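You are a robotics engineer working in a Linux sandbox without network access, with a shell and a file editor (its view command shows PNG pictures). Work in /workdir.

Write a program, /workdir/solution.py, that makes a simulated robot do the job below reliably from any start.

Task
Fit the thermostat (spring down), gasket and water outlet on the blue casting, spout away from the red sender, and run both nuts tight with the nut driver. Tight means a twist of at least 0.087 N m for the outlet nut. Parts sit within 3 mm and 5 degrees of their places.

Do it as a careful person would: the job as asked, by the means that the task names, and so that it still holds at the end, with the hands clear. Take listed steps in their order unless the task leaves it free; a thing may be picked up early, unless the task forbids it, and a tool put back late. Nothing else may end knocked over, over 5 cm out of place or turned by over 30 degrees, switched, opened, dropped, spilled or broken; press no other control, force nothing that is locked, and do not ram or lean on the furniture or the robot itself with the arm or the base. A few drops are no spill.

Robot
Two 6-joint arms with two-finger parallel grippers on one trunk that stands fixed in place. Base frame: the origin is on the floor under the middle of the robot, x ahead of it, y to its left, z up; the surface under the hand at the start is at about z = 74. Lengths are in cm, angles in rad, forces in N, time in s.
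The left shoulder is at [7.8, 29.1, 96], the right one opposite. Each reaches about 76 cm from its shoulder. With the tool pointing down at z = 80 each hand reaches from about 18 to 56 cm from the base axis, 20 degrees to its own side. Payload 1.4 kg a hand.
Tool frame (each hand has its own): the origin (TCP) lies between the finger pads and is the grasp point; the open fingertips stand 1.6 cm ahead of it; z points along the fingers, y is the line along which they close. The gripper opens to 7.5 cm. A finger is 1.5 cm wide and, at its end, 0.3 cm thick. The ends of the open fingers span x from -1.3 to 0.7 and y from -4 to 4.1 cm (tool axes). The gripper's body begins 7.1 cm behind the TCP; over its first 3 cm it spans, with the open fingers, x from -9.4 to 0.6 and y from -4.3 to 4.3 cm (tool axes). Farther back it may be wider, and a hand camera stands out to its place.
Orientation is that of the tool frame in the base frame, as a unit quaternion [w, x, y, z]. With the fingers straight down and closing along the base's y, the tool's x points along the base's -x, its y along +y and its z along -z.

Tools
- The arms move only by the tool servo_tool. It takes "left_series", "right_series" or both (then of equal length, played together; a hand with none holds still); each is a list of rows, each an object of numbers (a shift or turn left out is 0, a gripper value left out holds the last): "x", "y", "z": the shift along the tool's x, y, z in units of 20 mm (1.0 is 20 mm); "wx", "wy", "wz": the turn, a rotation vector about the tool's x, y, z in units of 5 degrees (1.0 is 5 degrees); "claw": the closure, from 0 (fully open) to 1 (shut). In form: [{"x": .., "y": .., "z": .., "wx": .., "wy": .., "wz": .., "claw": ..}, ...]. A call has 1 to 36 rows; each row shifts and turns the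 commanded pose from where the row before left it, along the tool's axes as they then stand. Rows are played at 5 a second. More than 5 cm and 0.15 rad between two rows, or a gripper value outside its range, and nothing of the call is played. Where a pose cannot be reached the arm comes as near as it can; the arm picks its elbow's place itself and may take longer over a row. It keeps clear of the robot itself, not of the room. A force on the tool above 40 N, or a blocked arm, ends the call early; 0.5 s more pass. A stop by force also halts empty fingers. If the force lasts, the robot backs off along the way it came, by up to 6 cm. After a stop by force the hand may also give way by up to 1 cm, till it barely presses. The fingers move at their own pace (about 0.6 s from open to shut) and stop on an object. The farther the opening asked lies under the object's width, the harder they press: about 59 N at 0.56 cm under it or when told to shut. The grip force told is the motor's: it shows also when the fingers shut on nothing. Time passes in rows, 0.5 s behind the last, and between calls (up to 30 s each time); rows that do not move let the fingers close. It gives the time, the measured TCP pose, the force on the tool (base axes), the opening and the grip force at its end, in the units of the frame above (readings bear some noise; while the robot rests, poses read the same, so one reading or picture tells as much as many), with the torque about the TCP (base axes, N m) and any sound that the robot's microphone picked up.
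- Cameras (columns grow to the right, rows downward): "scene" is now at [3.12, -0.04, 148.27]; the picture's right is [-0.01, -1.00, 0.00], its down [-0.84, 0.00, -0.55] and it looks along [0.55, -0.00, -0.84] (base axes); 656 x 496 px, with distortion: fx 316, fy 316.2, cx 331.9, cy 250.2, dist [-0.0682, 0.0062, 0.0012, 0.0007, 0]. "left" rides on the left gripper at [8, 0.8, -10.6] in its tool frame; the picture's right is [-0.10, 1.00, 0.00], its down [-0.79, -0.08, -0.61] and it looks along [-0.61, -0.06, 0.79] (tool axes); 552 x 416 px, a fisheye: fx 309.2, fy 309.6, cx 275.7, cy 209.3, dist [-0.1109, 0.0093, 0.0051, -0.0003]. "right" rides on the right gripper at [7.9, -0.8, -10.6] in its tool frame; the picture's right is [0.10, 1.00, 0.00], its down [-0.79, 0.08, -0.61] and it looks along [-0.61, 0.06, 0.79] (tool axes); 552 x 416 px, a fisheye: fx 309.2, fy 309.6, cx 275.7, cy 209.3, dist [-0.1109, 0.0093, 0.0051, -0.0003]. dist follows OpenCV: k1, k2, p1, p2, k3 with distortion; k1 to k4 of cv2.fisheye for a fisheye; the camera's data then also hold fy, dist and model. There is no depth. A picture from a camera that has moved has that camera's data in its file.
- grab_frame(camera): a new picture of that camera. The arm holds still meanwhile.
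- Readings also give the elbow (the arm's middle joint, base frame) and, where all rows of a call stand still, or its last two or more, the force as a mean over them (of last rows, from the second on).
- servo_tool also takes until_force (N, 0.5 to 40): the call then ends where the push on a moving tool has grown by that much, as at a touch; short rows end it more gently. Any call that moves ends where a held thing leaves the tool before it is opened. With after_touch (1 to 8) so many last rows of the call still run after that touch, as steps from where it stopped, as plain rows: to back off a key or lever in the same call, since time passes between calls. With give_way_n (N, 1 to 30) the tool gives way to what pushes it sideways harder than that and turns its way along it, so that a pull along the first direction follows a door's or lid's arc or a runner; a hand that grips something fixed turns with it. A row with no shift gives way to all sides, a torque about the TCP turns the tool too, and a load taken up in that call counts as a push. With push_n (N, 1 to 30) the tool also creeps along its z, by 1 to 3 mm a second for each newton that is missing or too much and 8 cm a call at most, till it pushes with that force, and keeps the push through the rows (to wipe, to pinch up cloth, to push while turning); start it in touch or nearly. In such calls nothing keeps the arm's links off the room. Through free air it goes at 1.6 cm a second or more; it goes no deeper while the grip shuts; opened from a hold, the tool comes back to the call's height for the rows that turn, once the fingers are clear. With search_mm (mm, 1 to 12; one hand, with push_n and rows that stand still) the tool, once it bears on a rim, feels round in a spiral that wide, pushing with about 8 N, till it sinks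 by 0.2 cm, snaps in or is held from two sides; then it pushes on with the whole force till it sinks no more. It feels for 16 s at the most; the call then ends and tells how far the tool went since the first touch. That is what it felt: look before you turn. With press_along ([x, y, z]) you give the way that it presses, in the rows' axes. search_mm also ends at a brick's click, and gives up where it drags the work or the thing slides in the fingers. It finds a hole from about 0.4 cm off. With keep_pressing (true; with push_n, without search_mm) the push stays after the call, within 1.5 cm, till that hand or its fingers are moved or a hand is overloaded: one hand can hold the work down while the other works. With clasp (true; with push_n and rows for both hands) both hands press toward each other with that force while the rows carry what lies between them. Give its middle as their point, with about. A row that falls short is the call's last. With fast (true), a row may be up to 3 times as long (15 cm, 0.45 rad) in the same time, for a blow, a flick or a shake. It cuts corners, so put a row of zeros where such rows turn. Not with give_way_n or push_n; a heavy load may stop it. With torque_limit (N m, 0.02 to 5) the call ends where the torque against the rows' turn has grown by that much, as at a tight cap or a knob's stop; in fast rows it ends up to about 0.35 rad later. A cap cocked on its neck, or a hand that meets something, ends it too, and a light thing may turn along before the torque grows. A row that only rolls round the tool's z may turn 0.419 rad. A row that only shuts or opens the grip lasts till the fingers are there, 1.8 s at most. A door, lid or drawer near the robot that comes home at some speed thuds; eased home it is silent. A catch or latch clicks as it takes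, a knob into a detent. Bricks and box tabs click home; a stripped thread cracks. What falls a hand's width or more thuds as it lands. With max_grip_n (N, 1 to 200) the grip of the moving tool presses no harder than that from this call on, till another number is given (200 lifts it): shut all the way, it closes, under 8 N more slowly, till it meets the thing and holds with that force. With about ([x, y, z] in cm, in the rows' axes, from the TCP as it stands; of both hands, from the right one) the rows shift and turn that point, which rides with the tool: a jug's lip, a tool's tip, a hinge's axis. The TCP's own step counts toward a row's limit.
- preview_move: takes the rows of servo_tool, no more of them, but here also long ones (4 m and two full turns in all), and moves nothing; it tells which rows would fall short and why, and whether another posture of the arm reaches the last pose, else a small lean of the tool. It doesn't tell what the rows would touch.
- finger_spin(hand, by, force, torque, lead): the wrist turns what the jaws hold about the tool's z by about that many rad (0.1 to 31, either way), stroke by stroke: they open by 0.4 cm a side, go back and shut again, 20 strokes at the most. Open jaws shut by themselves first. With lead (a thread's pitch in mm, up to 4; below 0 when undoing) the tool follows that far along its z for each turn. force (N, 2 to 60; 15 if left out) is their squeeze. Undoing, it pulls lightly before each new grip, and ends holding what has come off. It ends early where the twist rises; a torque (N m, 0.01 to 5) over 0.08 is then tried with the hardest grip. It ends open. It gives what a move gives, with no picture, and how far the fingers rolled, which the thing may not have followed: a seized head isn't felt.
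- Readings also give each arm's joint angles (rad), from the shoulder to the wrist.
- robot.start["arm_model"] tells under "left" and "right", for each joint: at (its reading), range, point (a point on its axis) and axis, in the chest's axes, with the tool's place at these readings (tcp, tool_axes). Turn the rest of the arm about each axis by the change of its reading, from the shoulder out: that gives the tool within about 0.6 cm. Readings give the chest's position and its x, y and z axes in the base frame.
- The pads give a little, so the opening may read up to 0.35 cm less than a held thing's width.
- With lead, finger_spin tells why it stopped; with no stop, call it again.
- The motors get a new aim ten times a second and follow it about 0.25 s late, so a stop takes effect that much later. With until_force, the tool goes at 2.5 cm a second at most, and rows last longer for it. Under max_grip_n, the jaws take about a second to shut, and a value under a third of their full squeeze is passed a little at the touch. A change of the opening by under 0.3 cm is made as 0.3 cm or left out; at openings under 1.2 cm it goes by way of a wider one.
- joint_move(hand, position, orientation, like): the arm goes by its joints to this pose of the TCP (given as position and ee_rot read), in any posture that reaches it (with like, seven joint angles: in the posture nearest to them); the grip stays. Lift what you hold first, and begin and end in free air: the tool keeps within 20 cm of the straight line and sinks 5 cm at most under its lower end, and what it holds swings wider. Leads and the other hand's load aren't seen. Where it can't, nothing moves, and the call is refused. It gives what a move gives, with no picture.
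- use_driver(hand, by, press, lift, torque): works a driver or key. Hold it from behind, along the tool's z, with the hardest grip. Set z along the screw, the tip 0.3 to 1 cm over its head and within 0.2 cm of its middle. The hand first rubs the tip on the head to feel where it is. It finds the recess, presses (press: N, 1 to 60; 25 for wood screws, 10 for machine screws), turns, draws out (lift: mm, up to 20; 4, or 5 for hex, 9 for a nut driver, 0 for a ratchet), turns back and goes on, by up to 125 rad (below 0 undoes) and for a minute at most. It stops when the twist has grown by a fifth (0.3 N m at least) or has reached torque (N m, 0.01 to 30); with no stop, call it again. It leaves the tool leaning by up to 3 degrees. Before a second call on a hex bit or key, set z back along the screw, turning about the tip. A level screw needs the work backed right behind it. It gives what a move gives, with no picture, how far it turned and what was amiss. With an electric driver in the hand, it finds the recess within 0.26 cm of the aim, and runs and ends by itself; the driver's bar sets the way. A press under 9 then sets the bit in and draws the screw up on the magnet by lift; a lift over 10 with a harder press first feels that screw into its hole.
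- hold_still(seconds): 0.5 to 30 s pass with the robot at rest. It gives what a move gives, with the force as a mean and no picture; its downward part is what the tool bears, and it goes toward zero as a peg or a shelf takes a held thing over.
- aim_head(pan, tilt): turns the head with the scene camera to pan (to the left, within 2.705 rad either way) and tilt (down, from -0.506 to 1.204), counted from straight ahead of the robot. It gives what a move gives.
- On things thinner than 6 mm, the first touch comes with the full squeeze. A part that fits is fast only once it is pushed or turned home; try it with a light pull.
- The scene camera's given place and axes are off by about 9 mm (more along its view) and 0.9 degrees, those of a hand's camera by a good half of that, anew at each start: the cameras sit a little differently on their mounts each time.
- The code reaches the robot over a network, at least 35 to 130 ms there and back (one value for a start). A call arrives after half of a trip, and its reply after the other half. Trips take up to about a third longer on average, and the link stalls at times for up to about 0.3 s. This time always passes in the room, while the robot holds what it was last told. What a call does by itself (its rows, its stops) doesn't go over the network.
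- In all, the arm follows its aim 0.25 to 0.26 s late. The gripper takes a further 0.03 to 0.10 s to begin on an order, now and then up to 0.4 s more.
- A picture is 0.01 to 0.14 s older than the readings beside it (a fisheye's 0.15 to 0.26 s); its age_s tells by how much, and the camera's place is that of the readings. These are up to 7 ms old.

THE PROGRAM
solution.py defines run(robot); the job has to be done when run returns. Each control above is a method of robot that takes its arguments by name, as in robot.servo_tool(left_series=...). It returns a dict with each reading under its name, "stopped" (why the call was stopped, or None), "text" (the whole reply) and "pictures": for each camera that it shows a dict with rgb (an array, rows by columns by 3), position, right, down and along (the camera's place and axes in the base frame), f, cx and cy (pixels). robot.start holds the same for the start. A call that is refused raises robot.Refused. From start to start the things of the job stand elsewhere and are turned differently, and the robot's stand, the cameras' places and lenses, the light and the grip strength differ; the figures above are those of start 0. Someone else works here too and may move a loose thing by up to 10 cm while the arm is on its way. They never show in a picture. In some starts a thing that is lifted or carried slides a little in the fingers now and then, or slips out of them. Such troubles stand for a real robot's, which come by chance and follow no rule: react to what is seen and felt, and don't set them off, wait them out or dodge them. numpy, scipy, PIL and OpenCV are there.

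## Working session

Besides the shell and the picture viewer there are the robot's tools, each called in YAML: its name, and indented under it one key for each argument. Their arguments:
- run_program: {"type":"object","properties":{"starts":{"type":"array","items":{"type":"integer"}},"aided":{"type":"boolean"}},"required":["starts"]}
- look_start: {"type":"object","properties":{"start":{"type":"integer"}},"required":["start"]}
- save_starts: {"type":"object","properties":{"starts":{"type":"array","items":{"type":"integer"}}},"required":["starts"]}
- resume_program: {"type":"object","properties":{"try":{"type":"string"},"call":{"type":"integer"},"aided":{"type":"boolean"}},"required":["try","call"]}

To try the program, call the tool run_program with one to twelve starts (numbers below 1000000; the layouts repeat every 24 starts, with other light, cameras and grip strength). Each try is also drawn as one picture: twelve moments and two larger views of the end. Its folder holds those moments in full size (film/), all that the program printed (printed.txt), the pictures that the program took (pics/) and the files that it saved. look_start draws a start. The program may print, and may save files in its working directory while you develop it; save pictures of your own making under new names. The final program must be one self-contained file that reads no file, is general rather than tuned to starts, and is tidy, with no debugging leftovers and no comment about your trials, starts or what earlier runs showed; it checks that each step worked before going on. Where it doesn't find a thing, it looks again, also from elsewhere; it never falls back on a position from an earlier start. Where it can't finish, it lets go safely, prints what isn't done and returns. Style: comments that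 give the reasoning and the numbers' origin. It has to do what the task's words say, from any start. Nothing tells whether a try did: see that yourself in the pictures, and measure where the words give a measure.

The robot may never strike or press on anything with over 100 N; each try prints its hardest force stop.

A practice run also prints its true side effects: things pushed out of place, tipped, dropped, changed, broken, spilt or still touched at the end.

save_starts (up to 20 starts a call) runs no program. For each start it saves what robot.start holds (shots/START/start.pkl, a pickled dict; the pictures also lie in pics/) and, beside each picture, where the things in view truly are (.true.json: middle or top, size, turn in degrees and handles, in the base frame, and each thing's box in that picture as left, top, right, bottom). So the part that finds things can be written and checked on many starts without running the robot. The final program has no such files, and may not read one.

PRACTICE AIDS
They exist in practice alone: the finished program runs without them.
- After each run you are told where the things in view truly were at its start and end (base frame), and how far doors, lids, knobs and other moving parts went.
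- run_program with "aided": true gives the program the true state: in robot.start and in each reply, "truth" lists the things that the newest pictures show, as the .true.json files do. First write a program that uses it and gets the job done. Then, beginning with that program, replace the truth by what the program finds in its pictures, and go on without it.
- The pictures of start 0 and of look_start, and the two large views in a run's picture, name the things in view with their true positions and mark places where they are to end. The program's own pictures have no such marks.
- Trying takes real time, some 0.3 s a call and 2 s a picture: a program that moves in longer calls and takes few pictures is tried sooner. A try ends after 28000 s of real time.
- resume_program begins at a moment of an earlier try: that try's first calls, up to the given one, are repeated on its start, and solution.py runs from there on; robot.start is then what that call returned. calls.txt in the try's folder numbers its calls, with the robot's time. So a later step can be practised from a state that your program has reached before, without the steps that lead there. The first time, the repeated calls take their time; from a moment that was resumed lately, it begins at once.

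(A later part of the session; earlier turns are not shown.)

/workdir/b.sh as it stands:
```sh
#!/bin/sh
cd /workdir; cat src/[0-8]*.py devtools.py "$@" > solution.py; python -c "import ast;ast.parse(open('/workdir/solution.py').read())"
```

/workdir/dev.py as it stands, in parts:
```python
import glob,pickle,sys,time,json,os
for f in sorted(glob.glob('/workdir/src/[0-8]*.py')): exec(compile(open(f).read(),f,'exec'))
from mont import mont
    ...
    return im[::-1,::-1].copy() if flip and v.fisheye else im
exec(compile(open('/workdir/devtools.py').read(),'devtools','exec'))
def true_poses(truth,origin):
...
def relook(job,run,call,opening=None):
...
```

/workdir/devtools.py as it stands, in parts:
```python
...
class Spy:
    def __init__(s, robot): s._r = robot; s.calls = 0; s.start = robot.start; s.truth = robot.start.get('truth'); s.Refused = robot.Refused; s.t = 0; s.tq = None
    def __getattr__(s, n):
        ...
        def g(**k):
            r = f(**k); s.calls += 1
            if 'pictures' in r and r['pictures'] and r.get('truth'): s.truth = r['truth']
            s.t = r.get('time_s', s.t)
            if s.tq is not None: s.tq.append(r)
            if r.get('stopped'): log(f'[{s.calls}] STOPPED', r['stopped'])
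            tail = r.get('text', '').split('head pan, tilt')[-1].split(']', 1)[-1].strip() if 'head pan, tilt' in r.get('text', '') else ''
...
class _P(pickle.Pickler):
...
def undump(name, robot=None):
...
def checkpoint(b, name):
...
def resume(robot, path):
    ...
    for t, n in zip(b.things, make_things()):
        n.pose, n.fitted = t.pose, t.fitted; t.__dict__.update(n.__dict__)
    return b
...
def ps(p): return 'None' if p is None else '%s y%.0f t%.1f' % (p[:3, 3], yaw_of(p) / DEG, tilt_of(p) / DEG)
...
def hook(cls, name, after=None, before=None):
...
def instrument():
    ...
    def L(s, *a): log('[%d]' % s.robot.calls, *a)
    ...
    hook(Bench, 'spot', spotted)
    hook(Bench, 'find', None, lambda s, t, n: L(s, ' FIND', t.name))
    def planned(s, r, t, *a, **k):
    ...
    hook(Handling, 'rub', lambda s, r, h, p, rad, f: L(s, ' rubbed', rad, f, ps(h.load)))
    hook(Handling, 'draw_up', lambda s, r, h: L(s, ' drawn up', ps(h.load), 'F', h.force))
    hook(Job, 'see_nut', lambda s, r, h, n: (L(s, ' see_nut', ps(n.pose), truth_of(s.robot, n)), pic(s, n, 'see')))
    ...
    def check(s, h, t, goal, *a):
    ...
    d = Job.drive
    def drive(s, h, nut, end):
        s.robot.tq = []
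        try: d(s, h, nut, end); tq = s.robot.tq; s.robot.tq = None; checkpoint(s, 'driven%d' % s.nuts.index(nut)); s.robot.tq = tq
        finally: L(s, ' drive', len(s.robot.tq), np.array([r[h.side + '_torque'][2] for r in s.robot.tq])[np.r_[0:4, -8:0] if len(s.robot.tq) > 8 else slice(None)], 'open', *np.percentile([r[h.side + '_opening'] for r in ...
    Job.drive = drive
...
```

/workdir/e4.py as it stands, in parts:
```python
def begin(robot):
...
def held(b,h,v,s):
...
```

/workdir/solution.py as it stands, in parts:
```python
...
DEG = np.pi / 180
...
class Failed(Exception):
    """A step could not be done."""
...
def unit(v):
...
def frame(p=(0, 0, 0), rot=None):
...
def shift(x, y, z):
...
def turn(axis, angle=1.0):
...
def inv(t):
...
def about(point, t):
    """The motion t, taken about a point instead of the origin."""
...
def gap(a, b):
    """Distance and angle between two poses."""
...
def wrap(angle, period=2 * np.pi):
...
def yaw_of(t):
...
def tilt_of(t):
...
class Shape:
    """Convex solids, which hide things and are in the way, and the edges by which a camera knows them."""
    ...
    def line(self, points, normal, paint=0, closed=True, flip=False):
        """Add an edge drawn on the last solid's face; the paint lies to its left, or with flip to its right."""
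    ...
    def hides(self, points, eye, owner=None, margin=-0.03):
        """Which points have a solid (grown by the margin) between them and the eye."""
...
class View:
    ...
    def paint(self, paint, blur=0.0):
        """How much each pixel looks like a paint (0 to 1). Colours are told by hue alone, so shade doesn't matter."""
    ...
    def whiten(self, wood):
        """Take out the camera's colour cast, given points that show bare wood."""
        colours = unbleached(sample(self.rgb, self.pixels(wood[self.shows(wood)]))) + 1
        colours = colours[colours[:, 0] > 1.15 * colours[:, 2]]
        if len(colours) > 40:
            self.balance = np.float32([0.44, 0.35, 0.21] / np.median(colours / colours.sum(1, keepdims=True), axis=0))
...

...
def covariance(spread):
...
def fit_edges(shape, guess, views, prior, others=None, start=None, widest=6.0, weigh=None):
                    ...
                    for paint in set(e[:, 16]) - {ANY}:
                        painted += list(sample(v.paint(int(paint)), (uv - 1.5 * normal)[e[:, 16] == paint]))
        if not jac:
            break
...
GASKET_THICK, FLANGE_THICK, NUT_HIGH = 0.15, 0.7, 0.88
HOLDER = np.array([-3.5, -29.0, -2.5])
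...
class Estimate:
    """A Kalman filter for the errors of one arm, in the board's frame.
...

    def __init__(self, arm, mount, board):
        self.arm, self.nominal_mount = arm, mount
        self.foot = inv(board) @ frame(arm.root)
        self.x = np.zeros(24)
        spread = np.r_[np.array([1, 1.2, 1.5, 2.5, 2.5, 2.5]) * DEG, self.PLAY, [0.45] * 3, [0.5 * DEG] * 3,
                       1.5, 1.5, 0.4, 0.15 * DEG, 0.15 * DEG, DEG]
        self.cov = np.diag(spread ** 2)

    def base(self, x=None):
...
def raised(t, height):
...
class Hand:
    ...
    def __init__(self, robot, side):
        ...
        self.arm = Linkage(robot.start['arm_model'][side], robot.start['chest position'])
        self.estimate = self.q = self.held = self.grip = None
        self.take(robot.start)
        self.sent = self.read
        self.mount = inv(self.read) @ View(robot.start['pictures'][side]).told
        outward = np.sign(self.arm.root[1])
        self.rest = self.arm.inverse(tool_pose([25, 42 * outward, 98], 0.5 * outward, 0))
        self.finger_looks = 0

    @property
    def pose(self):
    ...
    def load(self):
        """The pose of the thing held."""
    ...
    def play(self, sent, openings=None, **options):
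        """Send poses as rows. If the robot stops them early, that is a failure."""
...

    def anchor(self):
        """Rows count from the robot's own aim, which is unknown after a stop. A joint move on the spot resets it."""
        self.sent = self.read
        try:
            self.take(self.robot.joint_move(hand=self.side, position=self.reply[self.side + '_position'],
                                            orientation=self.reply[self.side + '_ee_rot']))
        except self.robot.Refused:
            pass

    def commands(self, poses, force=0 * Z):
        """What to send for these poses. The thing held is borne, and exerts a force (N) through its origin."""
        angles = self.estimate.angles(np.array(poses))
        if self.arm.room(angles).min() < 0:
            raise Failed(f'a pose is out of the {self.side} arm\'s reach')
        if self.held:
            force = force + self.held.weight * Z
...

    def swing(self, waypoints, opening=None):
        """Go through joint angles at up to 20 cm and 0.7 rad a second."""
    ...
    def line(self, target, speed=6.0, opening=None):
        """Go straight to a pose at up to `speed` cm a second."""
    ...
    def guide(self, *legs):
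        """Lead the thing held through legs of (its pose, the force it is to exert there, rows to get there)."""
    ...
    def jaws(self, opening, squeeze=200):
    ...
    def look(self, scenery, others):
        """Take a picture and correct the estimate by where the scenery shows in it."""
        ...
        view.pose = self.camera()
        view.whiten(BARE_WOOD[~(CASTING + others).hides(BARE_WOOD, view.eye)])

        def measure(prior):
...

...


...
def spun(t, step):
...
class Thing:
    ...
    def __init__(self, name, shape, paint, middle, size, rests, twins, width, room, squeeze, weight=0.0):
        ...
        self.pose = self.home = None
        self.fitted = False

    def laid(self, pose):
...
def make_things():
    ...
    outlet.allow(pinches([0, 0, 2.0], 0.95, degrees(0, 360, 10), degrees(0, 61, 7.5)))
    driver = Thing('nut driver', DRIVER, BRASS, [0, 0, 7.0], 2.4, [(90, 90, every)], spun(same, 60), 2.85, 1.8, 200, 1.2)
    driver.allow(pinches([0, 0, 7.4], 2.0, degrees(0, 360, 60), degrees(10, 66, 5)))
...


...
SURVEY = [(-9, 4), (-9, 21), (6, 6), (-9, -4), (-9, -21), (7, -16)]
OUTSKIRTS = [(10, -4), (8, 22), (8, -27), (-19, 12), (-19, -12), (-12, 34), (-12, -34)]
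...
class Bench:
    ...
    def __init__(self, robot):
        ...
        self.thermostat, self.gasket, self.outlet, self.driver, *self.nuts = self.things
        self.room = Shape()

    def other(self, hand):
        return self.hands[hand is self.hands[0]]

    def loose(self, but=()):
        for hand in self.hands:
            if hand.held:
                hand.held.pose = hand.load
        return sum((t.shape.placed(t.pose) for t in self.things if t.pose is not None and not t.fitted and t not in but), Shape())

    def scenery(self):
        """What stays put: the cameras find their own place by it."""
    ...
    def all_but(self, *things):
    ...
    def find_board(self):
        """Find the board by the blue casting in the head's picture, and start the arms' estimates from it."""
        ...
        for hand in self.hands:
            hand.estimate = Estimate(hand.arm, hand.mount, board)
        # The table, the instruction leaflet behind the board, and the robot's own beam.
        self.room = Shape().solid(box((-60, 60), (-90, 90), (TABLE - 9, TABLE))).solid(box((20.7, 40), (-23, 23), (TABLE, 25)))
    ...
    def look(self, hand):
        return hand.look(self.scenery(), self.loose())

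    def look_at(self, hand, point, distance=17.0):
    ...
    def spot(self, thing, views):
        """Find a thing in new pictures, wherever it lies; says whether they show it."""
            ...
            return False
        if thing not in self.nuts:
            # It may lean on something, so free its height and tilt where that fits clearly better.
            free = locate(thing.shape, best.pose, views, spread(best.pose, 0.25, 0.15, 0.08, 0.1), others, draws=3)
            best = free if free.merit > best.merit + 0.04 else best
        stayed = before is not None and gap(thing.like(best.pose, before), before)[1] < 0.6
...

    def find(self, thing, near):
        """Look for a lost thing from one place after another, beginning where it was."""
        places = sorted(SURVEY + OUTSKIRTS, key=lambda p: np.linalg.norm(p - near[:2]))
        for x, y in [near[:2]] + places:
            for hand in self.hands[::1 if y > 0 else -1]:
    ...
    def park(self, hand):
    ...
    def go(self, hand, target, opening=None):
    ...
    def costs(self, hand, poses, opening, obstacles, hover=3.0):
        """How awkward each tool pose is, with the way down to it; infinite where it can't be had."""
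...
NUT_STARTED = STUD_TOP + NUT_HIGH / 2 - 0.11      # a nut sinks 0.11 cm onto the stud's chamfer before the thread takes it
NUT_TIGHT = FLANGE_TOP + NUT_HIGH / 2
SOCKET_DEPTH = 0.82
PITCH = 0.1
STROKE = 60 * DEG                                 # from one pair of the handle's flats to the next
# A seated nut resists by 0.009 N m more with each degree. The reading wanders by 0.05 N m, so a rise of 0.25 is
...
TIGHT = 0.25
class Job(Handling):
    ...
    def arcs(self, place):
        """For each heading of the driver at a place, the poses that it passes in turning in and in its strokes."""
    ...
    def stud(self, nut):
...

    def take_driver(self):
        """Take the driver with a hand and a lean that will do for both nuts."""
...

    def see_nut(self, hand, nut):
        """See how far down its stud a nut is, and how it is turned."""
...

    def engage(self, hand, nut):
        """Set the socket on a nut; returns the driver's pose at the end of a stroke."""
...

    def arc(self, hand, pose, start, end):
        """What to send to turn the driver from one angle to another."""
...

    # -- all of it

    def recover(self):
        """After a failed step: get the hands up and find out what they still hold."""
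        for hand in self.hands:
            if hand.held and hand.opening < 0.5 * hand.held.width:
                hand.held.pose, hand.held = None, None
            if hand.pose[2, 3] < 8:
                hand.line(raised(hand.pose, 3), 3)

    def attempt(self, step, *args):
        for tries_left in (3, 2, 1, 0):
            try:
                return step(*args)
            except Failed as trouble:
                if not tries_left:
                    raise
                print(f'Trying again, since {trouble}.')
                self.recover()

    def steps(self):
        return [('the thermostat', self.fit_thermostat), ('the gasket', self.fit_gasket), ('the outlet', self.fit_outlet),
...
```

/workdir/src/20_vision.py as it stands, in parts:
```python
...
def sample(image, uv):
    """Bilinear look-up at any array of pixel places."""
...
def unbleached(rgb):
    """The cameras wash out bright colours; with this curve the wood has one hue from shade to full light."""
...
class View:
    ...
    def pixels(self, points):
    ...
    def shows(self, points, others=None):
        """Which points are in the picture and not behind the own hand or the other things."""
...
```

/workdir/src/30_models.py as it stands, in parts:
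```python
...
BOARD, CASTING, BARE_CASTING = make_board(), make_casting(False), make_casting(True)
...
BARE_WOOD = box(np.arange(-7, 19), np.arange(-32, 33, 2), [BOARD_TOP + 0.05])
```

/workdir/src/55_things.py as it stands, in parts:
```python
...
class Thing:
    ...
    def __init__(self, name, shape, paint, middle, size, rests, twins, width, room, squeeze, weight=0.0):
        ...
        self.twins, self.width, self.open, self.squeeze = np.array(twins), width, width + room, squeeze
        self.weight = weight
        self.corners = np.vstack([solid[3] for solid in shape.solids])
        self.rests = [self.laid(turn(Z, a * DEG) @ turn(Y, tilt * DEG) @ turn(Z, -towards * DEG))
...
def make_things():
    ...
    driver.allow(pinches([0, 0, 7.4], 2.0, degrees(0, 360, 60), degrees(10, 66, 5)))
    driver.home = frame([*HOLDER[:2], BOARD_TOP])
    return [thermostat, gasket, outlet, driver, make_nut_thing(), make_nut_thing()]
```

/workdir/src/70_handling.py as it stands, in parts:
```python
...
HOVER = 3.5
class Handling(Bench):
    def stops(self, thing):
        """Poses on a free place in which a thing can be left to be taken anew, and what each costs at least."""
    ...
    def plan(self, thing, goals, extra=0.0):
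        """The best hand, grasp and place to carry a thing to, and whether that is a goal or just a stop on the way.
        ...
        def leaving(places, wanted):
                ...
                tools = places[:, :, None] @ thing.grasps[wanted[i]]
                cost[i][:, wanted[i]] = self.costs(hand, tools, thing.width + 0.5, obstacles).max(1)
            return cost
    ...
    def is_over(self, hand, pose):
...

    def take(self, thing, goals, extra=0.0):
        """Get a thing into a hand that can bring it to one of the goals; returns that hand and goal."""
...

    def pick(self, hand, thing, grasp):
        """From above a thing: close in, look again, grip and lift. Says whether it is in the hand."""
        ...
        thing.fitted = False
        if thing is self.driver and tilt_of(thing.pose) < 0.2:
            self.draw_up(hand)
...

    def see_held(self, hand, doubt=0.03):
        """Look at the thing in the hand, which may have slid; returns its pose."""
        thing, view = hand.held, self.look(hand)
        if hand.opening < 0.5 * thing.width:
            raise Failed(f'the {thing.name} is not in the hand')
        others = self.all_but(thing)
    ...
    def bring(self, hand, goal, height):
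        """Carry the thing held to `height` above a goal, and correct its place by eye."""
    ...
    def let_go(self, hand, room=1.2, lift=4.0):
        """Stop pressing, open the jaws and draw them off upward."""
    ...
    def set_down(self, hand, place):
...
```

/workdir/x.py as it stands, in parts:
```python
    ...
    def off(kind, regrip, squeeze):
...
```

View /workdir/v/m.png

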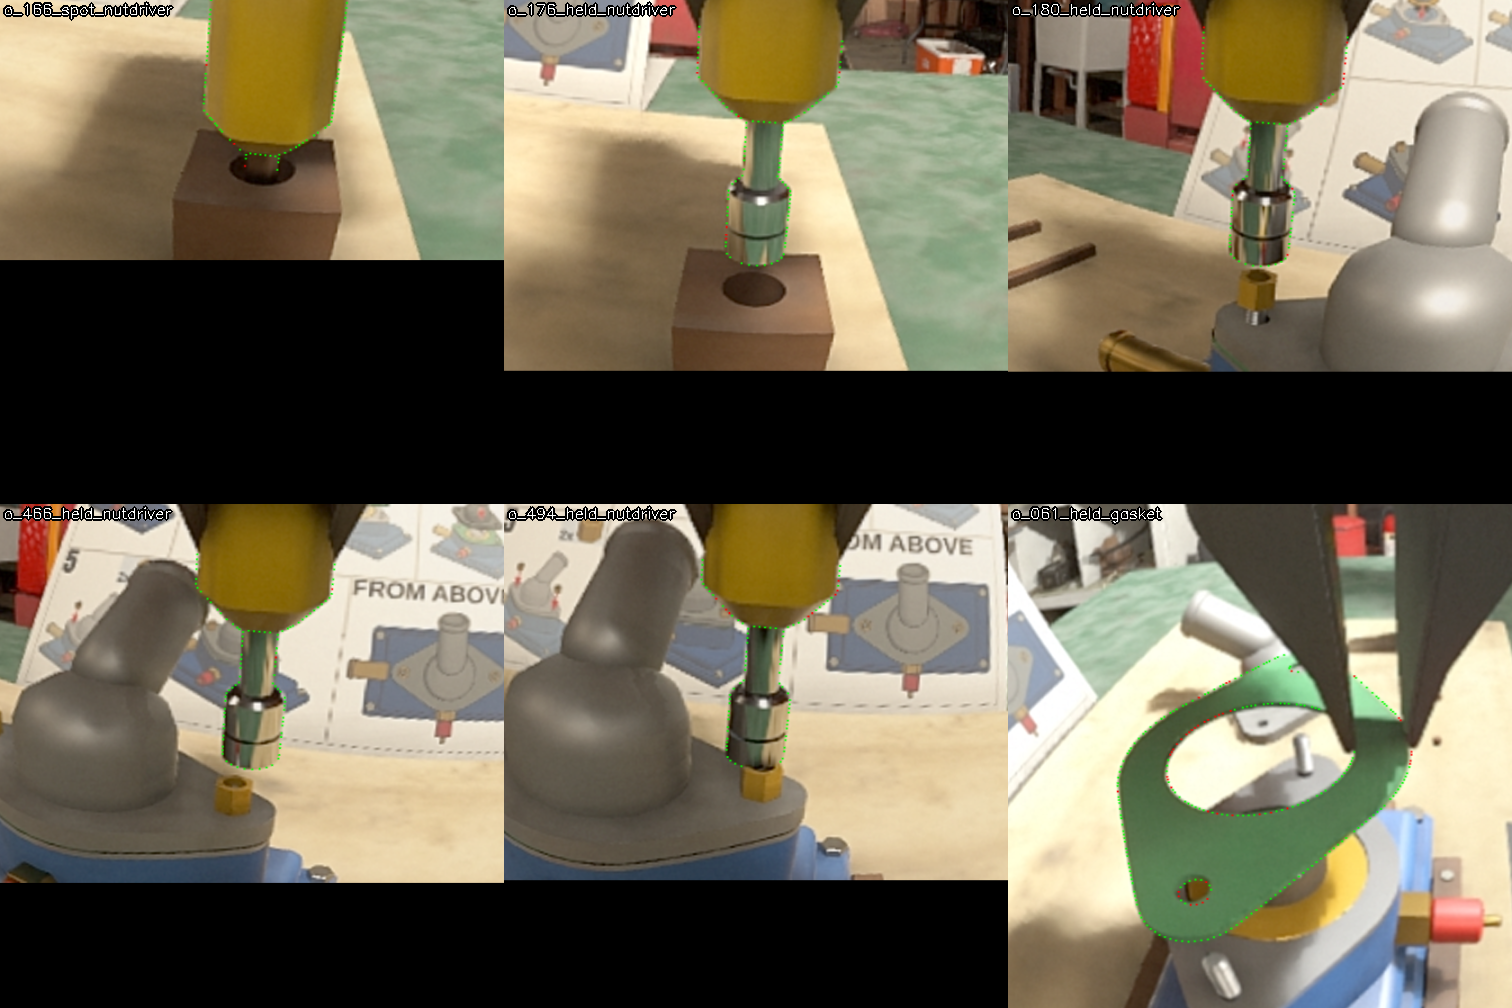

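```bash
cd /workdir && cat > t27.py <<'EOF'
from dev import *
def wy(v,uv):
    r,g,b=(unbleached(sample(v.rgb,np.array(uv,float)))*v.balance).T; t=r+g+b+8; return np.c_[(r-g)/t,(g-b)/t].round(2).tolist()
for run,ck,calls,uv in (('runs/024_start13','ck_1',(49,51,59,61,63,68,72),None),('runs/024_start2','ck_5',(166,174,176,178,182,222),None),('runs/024_start13','ck_5',(164,174,178,182),None)):
    job,n,o=undump(run+'/'+ck+'.pkl')
    for c in calls:
        try: h,v=relook(job,run,c,3)
        except ValueError: continue
        im=v.rgb; r,g,b=cv2.split(im)
        m=((g>1.25*r)&(g>1.35*b)&(g>50)) if ck=='ck_1' else ((r>2.5*b)&(g>2*b)&(r>50))
        n_,l,st,ce=cv2.connectedComponentsWithStats(cv2.erode(m.astype(np.uint8),np.ones((3,3)))); i=1+st[1:,4].argmax(); P=np.argwhere(l==i)[:,::-1]
        a=np.array(wy(v,P)); w=BARE_WOOD[v.shows(BARE_WOOD,CASTING)]
        print(run[-2:],c,v.balance.round(2),len(w),np.median(sample(v.rgb,v.pixels(w)),0),np.median(im[l==i],0),np.percentile(a,[10,50,90],axis=0).T.round(2).tolist())
EOF
python t27.py
```

```text
13 49 [1.03 1.01 0.93] 457 [212.83 191.22 146.78] [ 75. 128.  79.] [[-0.3, -0.24, -0.2], [0.25, 0.27, 0.28]]
13 51 [1.04 1.01 0.92] 442 [209.67 187.41 144.91] [52. 87. 49.] [[-0.27, -0.22, -0.19], [0.24, 0.26, 0.27]]
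13 59 [1.03 1.02 0.92] 466 [177.13 160.63 132.74] [59. 96. 55.] [[-0.26, -0.22, -0.18], [0.25, 0.26, 0.28]]
13 61 [1.11 0.96 0.91] 339 [221.08 209.26 162.89] [59. 96. 55.] [[-0.18, -0.16, -0.1], [0.22, 0.24, 0.25]]
13 63 [1.09 0.98 0.88] 313 [204.29 185.85 144.38] [47. 78. 44.] [[-0.2, -0.18, -0.13], [0.23, 0.25, 0.26]]
13 68 [1.05 0.99 0.93] 283 [240.44 220.8  174.38] [52. 86. 50.] [[-0.22, -0.19, -0.14], [0.22, 0.24, 0.26]]
13 72 [1.1  0.96 0.92] 341 [254.   243.62 194.08] [ 68. 115.  68.] [[-0.3, -0.2, -0.14], [0.22, 0.25, 0.3]]
t2 166 [0.96 1.04 1.04] 580 [191.73 161.58 119.75] [113.  81.   7.] [[0.14, 0.17, 0.19], [0.29, 0.36, 0.38]]
t2 174 [0.95 1.04 1.04] 586 [203.35 170.56 125.42] [95. 67.  6.] [[0.14, 0.16, 0.18], [0.29, 0.36, 0.38]]
t2 176 [0.96 1.03 1.02] 327 [149.63 124.84  87.79] [85. 59.  4.] [[0.15, 0.17, 0.19], [0.25, 0.36, 0.39]]
t2 178 [0.95 1.04 1.05] 335 [167.14 141.04  99.84] [97. 68.  6.] [[0.14, 0.16, 0.19], [0.25, 0.35, 0.39]]
t2 182 [0.96 1.03 1.04] 364 [148.19 128.76  89.42] [104.  74.   6.] [[0.14, 0.17, 0.19], [0.27, 0.36, 0.38]]
t2 222 [0.96 1.04 1.04] 328 [151.48 129.92  93.14] [93. 65.  7.] [[0.13, 0.16, 0.19], [0.27, 0.34, 0.38]]
13 164 [0.97 1.01 1.02] 333 [242.08 214.08 161.44] [162. 120.  18.] [[0.17, 0.2, 0.22], [0.27, 0.32, 0.37]]
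13 174 [0.97 1.01 1.03] 316 [250.89 224.56 169.93] [141. 103.  17.] [[0.15, 0.18, 0.21], [0.25, 0.32, 0.36]]
13 178 [0.96 1.04 1.02] 323 [181.69 155.24 113.56] [100.  72.   9.] [[0.12, 0.16, 0.19], [0.26, 0.34, 0.38]]
13 182 [0.96 1.03 1.01] 394 [198.88 174.5  127.7 ] [138. 100.  14.] [[0.13, 0.18, 0.2], [0.25, 0.33, 0.37]]
```

```bash
cd /workdir && cat > ed.py <<'EOF'
def sub(f,a,b,n=1):
    s=open(f).read(); assert s.count(a)>=1,(f,a); open(f,'w').write(s.replace(a,b) if n==0 else s.replace(a,b,n))
def cut(f,a,b,new):
    s=open(f).read(); i=s.index(a); j=len(s) if b is None else s.index(b,i); open(f,'w').write(s[:i]+new+s[j:])
GE,V,M,E,H,T,B,G,J=['/workdir/src/'+n+'.py' for n in '10_geometry 20_vision 30_models 40_estimate 50_hand 55_things 60_bench 70_handling 80_job'.split()]
D='/workdir/devtools.py'
EOF
python - <<'EOF'
from ed import *
sub(V,'''        colours = unbleached(sample(self.rgb, self.pixels(wood[self.shows(wood)]))) + 1
        colours = colours[colours[:, 0] > 1.15 * colours[:, 2]]
''','''        colours = sample(self.rgb, self.pixels(wood[self.shows(wood)]))
        # Near white the colours are clipped and tell nothing.
        colours = unbleached(colours[(colours[:, 0] > 1.12 * colours[:, 2]) & (colours[:, 0] < 210)]) + 1
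''')
sub(V,'''                        painted += list(sample(v.paint(int(paint)), (uv - 1.5 * normal)[e[:, 16] == paint]))
''','''                        inside = np.array([uv - 1.5 * normal, uv - 3 * normal])[:, e[:, 16] == paint]
                        painted += list(sample(v.paint(int(paint)), inside).max(0))
''')
sub(H,"        view.whiten(BARE_WOOD[~(CASTING + others).hides(BARE_WOOD, view.eye)])\n","        view.balance = self.balance\n        view.whiten(BARE_WOOD[~(CASTING + others).hides(BARE_WOOD, view.eye)])\n        self.balance = view.balance\n")
sub(H,"        self.finger_looks = 0\n","        self.finger_looks = 0\n        self.balance = np.ones(3, np.float32)\n")
cut(H,"    def anchor(self):","    def commands",'''    def anchor(self):
        """Rows count from the robot's own aim. That is unknown after a stop, and creeps by 0.2 mm with each stroke of
        work in contact; a joint move on the spot sets it anew."""
        x, y, z, w = Rotation.from_matrix(self.read[:3, :3]).as_quat().tolist()
        try:
            reply = self.robot.joint_move(hand=self.side, position=self.read[:3, 3].tolist(), orientation=[w, x, y, z],
                                          like=list(self.reply[self.side + '_joint angles']))
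        except self.robot.Refused:
            if self.reply['stopped']:
                self.sent = self.read
            return
        self.sent = self.read
        self.take(reply)

''')
sub(E,'''        self.foot = inv(board) @ frame(arm.root)
        self.x = np.zeros(24)
        spread = np.r_[np.array([1, 1.2, 1.5, 2.5, 2.5, 2.5]) * DEG, self.PLAY, [0.45] * 3, [0.5 * DEG] * 3,
                       1.5, 1.5, 0.4, 0.15 * DEG, 0.15 * DEG, DEG]
        self.cov = np.diag(spread ** 2)
''','''        self.foot, self.x = None, np.zeros(24)
        # The spreads are those that the robot's description gives for its joints and cameras.
        self.cov = np.diag(np.r_[np.array([1, 1.2, 1.5, 2.5, 2.5, 2.5]) * DEG, self.PLAY, [0.45] * 3, [0.5 * DEG] * 3, [0] * 6] ** 2)

    def place(self, board):
        """Begin anew from where the head's camera sees the board."""
        self.foot = inv(board) @ frame(self.arm.root)
        self.x[self.FOOT] = self.cov[self.FOOT] = self.cov[:, self.FOOT] = 0
        self.cov[self.FOOT, self.FOOT] = covariance([1.5, 1.5, 0.4, 0.15 * DEG, 0.15 * DEG, DEG])
''')
sub(E,"def __init__(self, arm, mount, board):","def __init__(self, arm, mount):")
sub(H,'''        self.estimate = self.q = self.held = self.grip = None
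''','''        self.estimate = self.q = self.held = self.grip = None
''')
sub(H,"        outward = np.sign","        self.estimate = Estimate(self.arm, self.mount)\n        outward = np.sign")
sub(B,'''        for hand in self.hands:
            hand.swing([hand.rest])
        for pan''','''        for hand in self.hands:
            if hand.estimate.foot is None:
                hand.swing([hand.rest])
            else:
                self.park(hand)
        for pan''')
sub(B,"hand.estimate = Estimate(hand.arm, hand.mount, board)","hand.estimate.place(board)")
sub(B,'''        return hand.look(self.scenery(), self.loose())
''','''        view = hand.look(self.scenery(), self.loose())
        self.blind = 0 if view.fit else self.blind + 1
        if self.blind > 1:
            raise Failed('the board is not where it was')
        return view
''')
sub(B,"        self.room = Shape()\n\n","        self.room = Shape()\n        self.blind = 0        # pictures in a row that did not show the board in its place\n\n")
sub(B,"        # The table, the instruction leaflet","        self.blind = 0\n        # The table, the instruction leaflet")
sub(B,'''    def loose(self''','''    def holder(self, thing):
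        return next((hand for hand in self.hands if hand.held is thing), None)

    def loose(self''')
sub(B,"        if thing not in self.nuts:\n            # It may lean","        if thing not in self.nuts and not (thing is self.driver and tilt_of(best.pose) < 0.2):\n            # It may lean")
sub(B,"free.merit > best.merit + 0.04","free.merit > best.merit + 0.06")
sub(T,"2.85, 1.8, 200, 1.2)","2.85, 2.3, 200, 1.2)")
sub(T,"        self.fitted = False\n","        self.near = np.array([-8.0, 0, 0])      # where to look for it first\n        self.fitted = self.tight = False\n")
cut(G,"    def take(self","    def pick(",'''    def best_place(self, hand, places, extra=0.0):
        """Of several series of poses for the thing held, the first pose of the easiest; None if none can be had."""
        thing = hand.held
        cost = self.costs(hand, places @ inv(hand.grip), thing.width + 0.5, self.all_but(thing) + self.room).max(1) + extra
        return places[cost.argmin(), 0] if np.isfinite(cost.min()) else None

    def take(self, thing, goals, extra=0.0):
        """Get a thing into a hand that can bring it to one of the goals; returns that hand and goal."""
        seen = False
        for _ in range(14):
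            hand = self.holder(thing)
            if hand:
                goal = self.best_place(hand, goals)
                if goal is not None:
                    return hand, goal
                self.put_aside(hand)
            if thing.pose is None:
                self.find(thing)
                seen = False
            thing.near = thing.pose[:3, 3]
            hand, grasp, place, final = self.plan(thing, goals, extra)
            if not (seen and self.is_over(hand, thing.pose @ grasp)):
                self.go(hand, raised(thing.pose @ grasp, HOVER), thing.open)
                seen = self.spot(thing, [self.look(hand)])
                continue
            seen = False
            if self.pick(hand, thing, grasp) and not final:
                self.set_down(hand, place)
        raise Failed(f'the {thing.name} could not be taken')

''')
cut(G,"        if thing is self.driver and tilt_of","    def see_held",'''        self.lift(hand, 4.5)
        self.see_held(hand, 0.1)
        return True

    def lift(self, hand, height):
        """Raise the thing held. A socket binds under the least twist or lean and would take the casting along,
        so the driver is first drawn up with a light pull and a wobble."""
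        start = hand.load
        if hand.held is self.driver and tilt_of(start) < 0.3:
            for n in range(4):
                here = raised(start, (hand.load - start)[2, 3])
                leans = [turn([np.cos(0.9 * k), np.sin(0.9 * k), 0], (1.5 + 0.5 * n) * DEG) for k in range(16)]
                hand.guide(*[(raised(here, 0.04 * k) @ lean @ turn(Z, (2 + n) * DEG * (-1) ** (k // 2)), 3 * Z, 1)
                             for k, lean in enumerate(leans)])
                if hand.load[2, 3] > start[2, 3] + 1.0:
                    break
            else:
                raise Failed('the nut driver is stuck')
        hand.line(raised(start, height) @ inv(hand.grip), 5)

''')
sub(G,'''        if hand.opening < 0.5 * thing.width:
            raise''','''        thing.near = hand.load[:3, 3]
        if hand.opening < 0.5 * thing.width:
            hand.held = thing.pose = None
            raise''')
open(G,'a').write('''
    def put_aside(self, hand):
        places, _ = self.stops(hand.held)
        place = self.best_place(hand, places)
        if place is None:
            raise Failed(f'the {hand.held.name} can\\'t be laid down')
        self.set_down(hand, place)
''')
sub(B,"    def find(self, thing, near):","    def find(self, thing):")
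sub(B,"        places = sorted(SURVEY + OUTSKIRTS, key=lambda p: np.linalg.norm(p - near[:2]))\n        for x, y in [near[:2]] + places:","        places = sorted(SURVEY + OUTSKIRTS, key=lambda p: np.linalg.norm(p - thing.near[:2]))\n        for x, y in [thing.near[:2]] + places:")
cut(J,"    def take_driver","    def see_nut",'''    def take_driver(self, nut):
        """Have the driver in a hand, with a lean that will do for both nuts; returns the hand and where strokes begin."""
        driver, obstacles = self.driver, self.all_but(self.driver) + self.room
        last = self.arcs(self.stud(self.nuts[1]))
        extra = [self.costs(hand, last[:, :, None] @ driver.grasps, driver.open, obstacles).max(1).min(0) for hand in self.hands]
        return self.take(driver, self.arcs(self.stud(nut)), np.array(extra))

    def hook_in(self, hand, top, tilt, start, draw, twists):
        """Get the socket's mouth from the top of a nut or a hole down over or into it; says whether it went.

        The driver leans back and comes down `start` cm behind the middle, so that its low rim drops over the edge
        even when some millimetres off. Drawn back with `draw` N (forward if negative), that rim centres it."""
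        back = -unit((top @ inv(hand.grip))[:3, 2] * [1, 1, 0])

        def pose(behind, up, tilt, twist=0.0):
            return frame(behind * back + up * Z) @ about(top[:3, 3], turn(np.cross(Z, back), tilt)) @ top @ turn(Z, twist)

        end = start + 0.15 * draw
        self.bring(hand, pose(start, 0, tilt), 0.8)
        hand.guide((pose(start, -0.3, tilt), 0 * Z, 5), (pose(start, -0.3, tilt), -1.5 * Z, 3), (pose(end, -0.3, tilt), draw * back - 2 * Z, 5),
                   (pose(end, -0.3, 0), 0.5 * draw * back - 3 * Z, 8), *[(pose(end, -0.6, 0, twist), -3 * Z, 5) for twist in twists],
                   (pose(0, -1.1, 0, twists[-1]), -Z, 4))
        reached = self.see_held(hand, 0.05)
        if reached[2, 3] < top[2, 3] - 0.45 and np.hypot(*(reached - top)[:2, 3]) < 0.45:
            return True
        self.lift(hand, 2.5)
        return False

''')
cut(J,"    def engage","    def arc(",'''    def engage(self, hand, nut, start):
        """Set the socket on a nut; returns the driver's pose at the end of a stroke."""
        self.go(hand, raised(start, 2.0) @ inv(hand.grip))
        # The hand's camera is unsure of its distance from the mouth, so later tries aim farther and nearer.
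        for aim in (0.05, -0.2, 0.3, 0.05):
            self.see_nut(hand, nut)
            # The socket takes the nut when their flats are in line.
            behind = (yaw_of(start) - yaw_of(nut.pose)) % STROKE
            top = frame(nut.pose[:3, 3] + NUT_HIGH / 2 * Z) @ turn(Z, yaw_of(start) - behind)
            if self.hook_in(hand, top, 9 * DEG, aim, -1.0, [8 * DEG, -15 * DEG]):
                return raised(top, -SOCKET_DEPTH) @ turn(Z, behind - max(behind + 15 * DEG, 70 * DEG))
        raise Failed('the socket does not go over the nut')

''')
cut(J,"    def drive(","    # -- all of it",'''    def drive(self, hand, end):
        """Turn a nut down stroke by stroke till it is tight. The driver stands on the nut while the jaws go back."""
        driver, torques = self.driver, []

        def tight(sent, openings=None):
            hand.play(sent, openings, max_grip_n=200)
            if abs(hand.opening - driver.width) > 0.45:
                raise Failed('the nut driver is not between the fingers')
            torques.append(hand.torque[2])
            # The reading has the wrist's friction in it, 0.05 to 0.15 N m.
            return torques[-1] > TIGHT + np.median([0.15] * 3 + torques[:-1])

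        hand.held, driver.pose = None, end
        if tight(self.arc(hand, end, wrap(yaw_of(hand.load) - yaw_of(end)), 0)):
            return
        hand.grip = inv(min(driver.grasps, key=lambda g: gap(g, inv(hand.grip))[1]))
        for n in range(round((NUT_STARTED - NUT_TIGHT) / PITCH * 6) + 12):
            if n % 3 == 0:
                hand.anchor()
            back = [hand.sent] * 3 + self.arc(hand, end, 0, STROKE)
            ahead = back[-1:] * 5 + self.arc(hand, end, STROKE, STROKE / 2)
            if (tight(back + ahead, [driver.open] * (len(back) + 1) + [0] * (len(ahead) - 1))
                    or tight(self.arc(hand, end, STROKE / 2, 0))):
                return
            driver.pose = end = frame([*end[:2, 3], max(DRIVER_HOME, end[2, 3] - PITCH / 6)], end[:3, :3])
        raise Failed('a nut does not come tight')

    def tighten(self, nut):
        hand, start = self.take_driver(nut)
        if not nut.tight:
            self.drive(hand, self.engage(hand, nut, start))
            nut.tight = True
            hand.anchor()
            self.look(hand)
            # The driver stands on the nut, which tells how it sits in the hand after all those strokes.
            nut.pose = shift(*nut.pose[:2, 3], NUT_TIGHT) @ turn(Z, yaw_of(hand.load))
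            hand.held, hand.grip = self.driver, inv(hand.pose) @ raised(nut.pose, DRIVER_HOME - NUT_TIGHT)
            self.lift(hand, 3.0)
        else:
            self.go(hand, raised(start, 2.0) @ inv(hand.grip))
        self.see_held(hand, 0.1)
        self.see_nut(hand, nut)
        if nut.pose[2, 3] > NUT_TIGHT + 0.25:
            nut.tight = False
            raise Failed('a nut is not down on the flange')

    def return_driver(self):
        tops = spun(frame(HOLDER), 10)
        # Its handle is to face as it did, give or take what the holder's play allows.
        tops = tops[[abs(wrap(yaw_of(top), STROKE)) < 15 * DEG for top in tops]]
        hand, top = self.take(self.driver, np.stack([tops, raised(tops, -3)], 1))
        if not any(self.hook_in(hand, top, 12 * DEG, aim, 1.0, [0]) for aim in (-0.45, -0.2, -0.7, -0.45)):
            raise Failed('the nut driver does not go into its holder')
        hand.guide((raised(top, -3), -2 * Z, 10))
        self.see_held(hand, 0.05)
        self.let_go(hand, 2.0, 5.0)
        self.check(hand, self.driver, raised(top, -3), 0.4, 0.6, 8)

''')
sub(J,"PITCH = 0.1\n","DRIVER_HOME = NUT_TIGHT + NUT_HIGH / 2 - SOCKET_DEPTH      # the height of its mouth on a tight nut\nPITCH = 0.1\n")
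sub(J,"DRIVER_HOME","MOUTH_DOWN",0)
cut(J,"    def recover","    def attempt",'''    def recover(self):
        """After a failed step: get the hands up, and find out where the board is and what they still hold."""
        for hand in self.hands:
            hand.anchor()
            if hand.held and hand.opening < 0.5 * hand.held.width:
                hand.held.pose, hand.held = None, None
            if hand.held and hand.load[2, 3] < 3:
                try:
                    self.lift(hand, 3)
                except Failed:
                    self.let_go(hand, 2.0, 5.0)
            elif not hand.held and hand.pose[2, 3] < 10:
                if hand.opening < 4:
                    hand.jaws(hand.opening + 1.5)
                hand.line(raised(hand.pose, 4), 4)
        if self.blind:
            self.find_board()

''')
sub(D,'''    def drive(s, h, nut, end):
        s.robot.tq = []
        try: d(s, h, nut, end); tq = s.robot.tq; s.robot.tq = None; checkpoint(s, 'driven%d' % s.nuts.index(nut)); s.robot.tq = tq
''','''    def drive(s, h, end):
        s.robot.tq = []
        try: d(s, h, end)
''')
sub(D,"hook(Handling, 'draw_up', lambda s, r, h: L(s, ' drawn up', ps(h.load), 'F', h.force))","hook(Handling, 'lift', lambda s, r, h, z: h.held is s.driver and L(s, ' lifted', ps(h.load), 'F', h.force))")
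sub(D,"lambda s, t, n: L(s, ' FIND', t.name)","lambda s, t: L(s, ' FIND', t.name)")
sub(D,"if s.tq is not None: s.tq.append(r)","if s.tq is not None and n == 'servo_tool': s.tq.append(r)")
sub(D,"n.pose, n.fitted = t.pose, t.fitted;","n.pose, n.fitted, n.tight, n.near = t.pose, t.fitted, t.tight, t.near;")
EOF
echo 'def run(robot): dev_run(robot)' > x.py; ./b.sh x.py; python -m pyflakes solution.py 2>/dev/null | head; sed -n '/def take(self/,/def pick/p' src/70_handling.py | head -5
```

```text
    def take(self, thing, goals, extra=0.0):
        """Get a thing into a hand that can bring it to one of the goals; returns that hand and goal."""
        seen = False
        for _ in range(14):
            hand = self.holder(thing)
```

```bash
cd /workdir && python - <<'EOF'
from ed import *
sub(J,'''        # Its handle is to face as it did, give or take what the holder's play allows.
        tops = tops[[abs(wrap(yaw_of(top), STROKE)) < 15 * DEG for top in tops]]
''','')
sub(T,"        self.weight = weight\n","        self.weight, self.loosened = weight, width + 0.5      # the least opening that lets it go\n")
sub(T,"    driver.home =","    driver.loosened = driver.open\n    driver.home =")
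sub(G,"thing.width + 0.5, obstacles)","thing.loosened, obstacles)")
sub(G,"thing.width + 0.5, self.all_but","thing.loosened, self.all_but")
sub(G,'''            if self.pick(hand, thing, grasp) and not final:
                self.set_down(hand, place)
''','''            if not self.pick(hand, thing, grasp):
                continue
            if not final:
                self.set_down(hand, place)
            elif (np.array(gap(inv(hand.grip), grasp)) < [0.5, 0.2]).all():
                return hand, place
''')
EOF
./b.sh x.py
```

```text
(no output)
```

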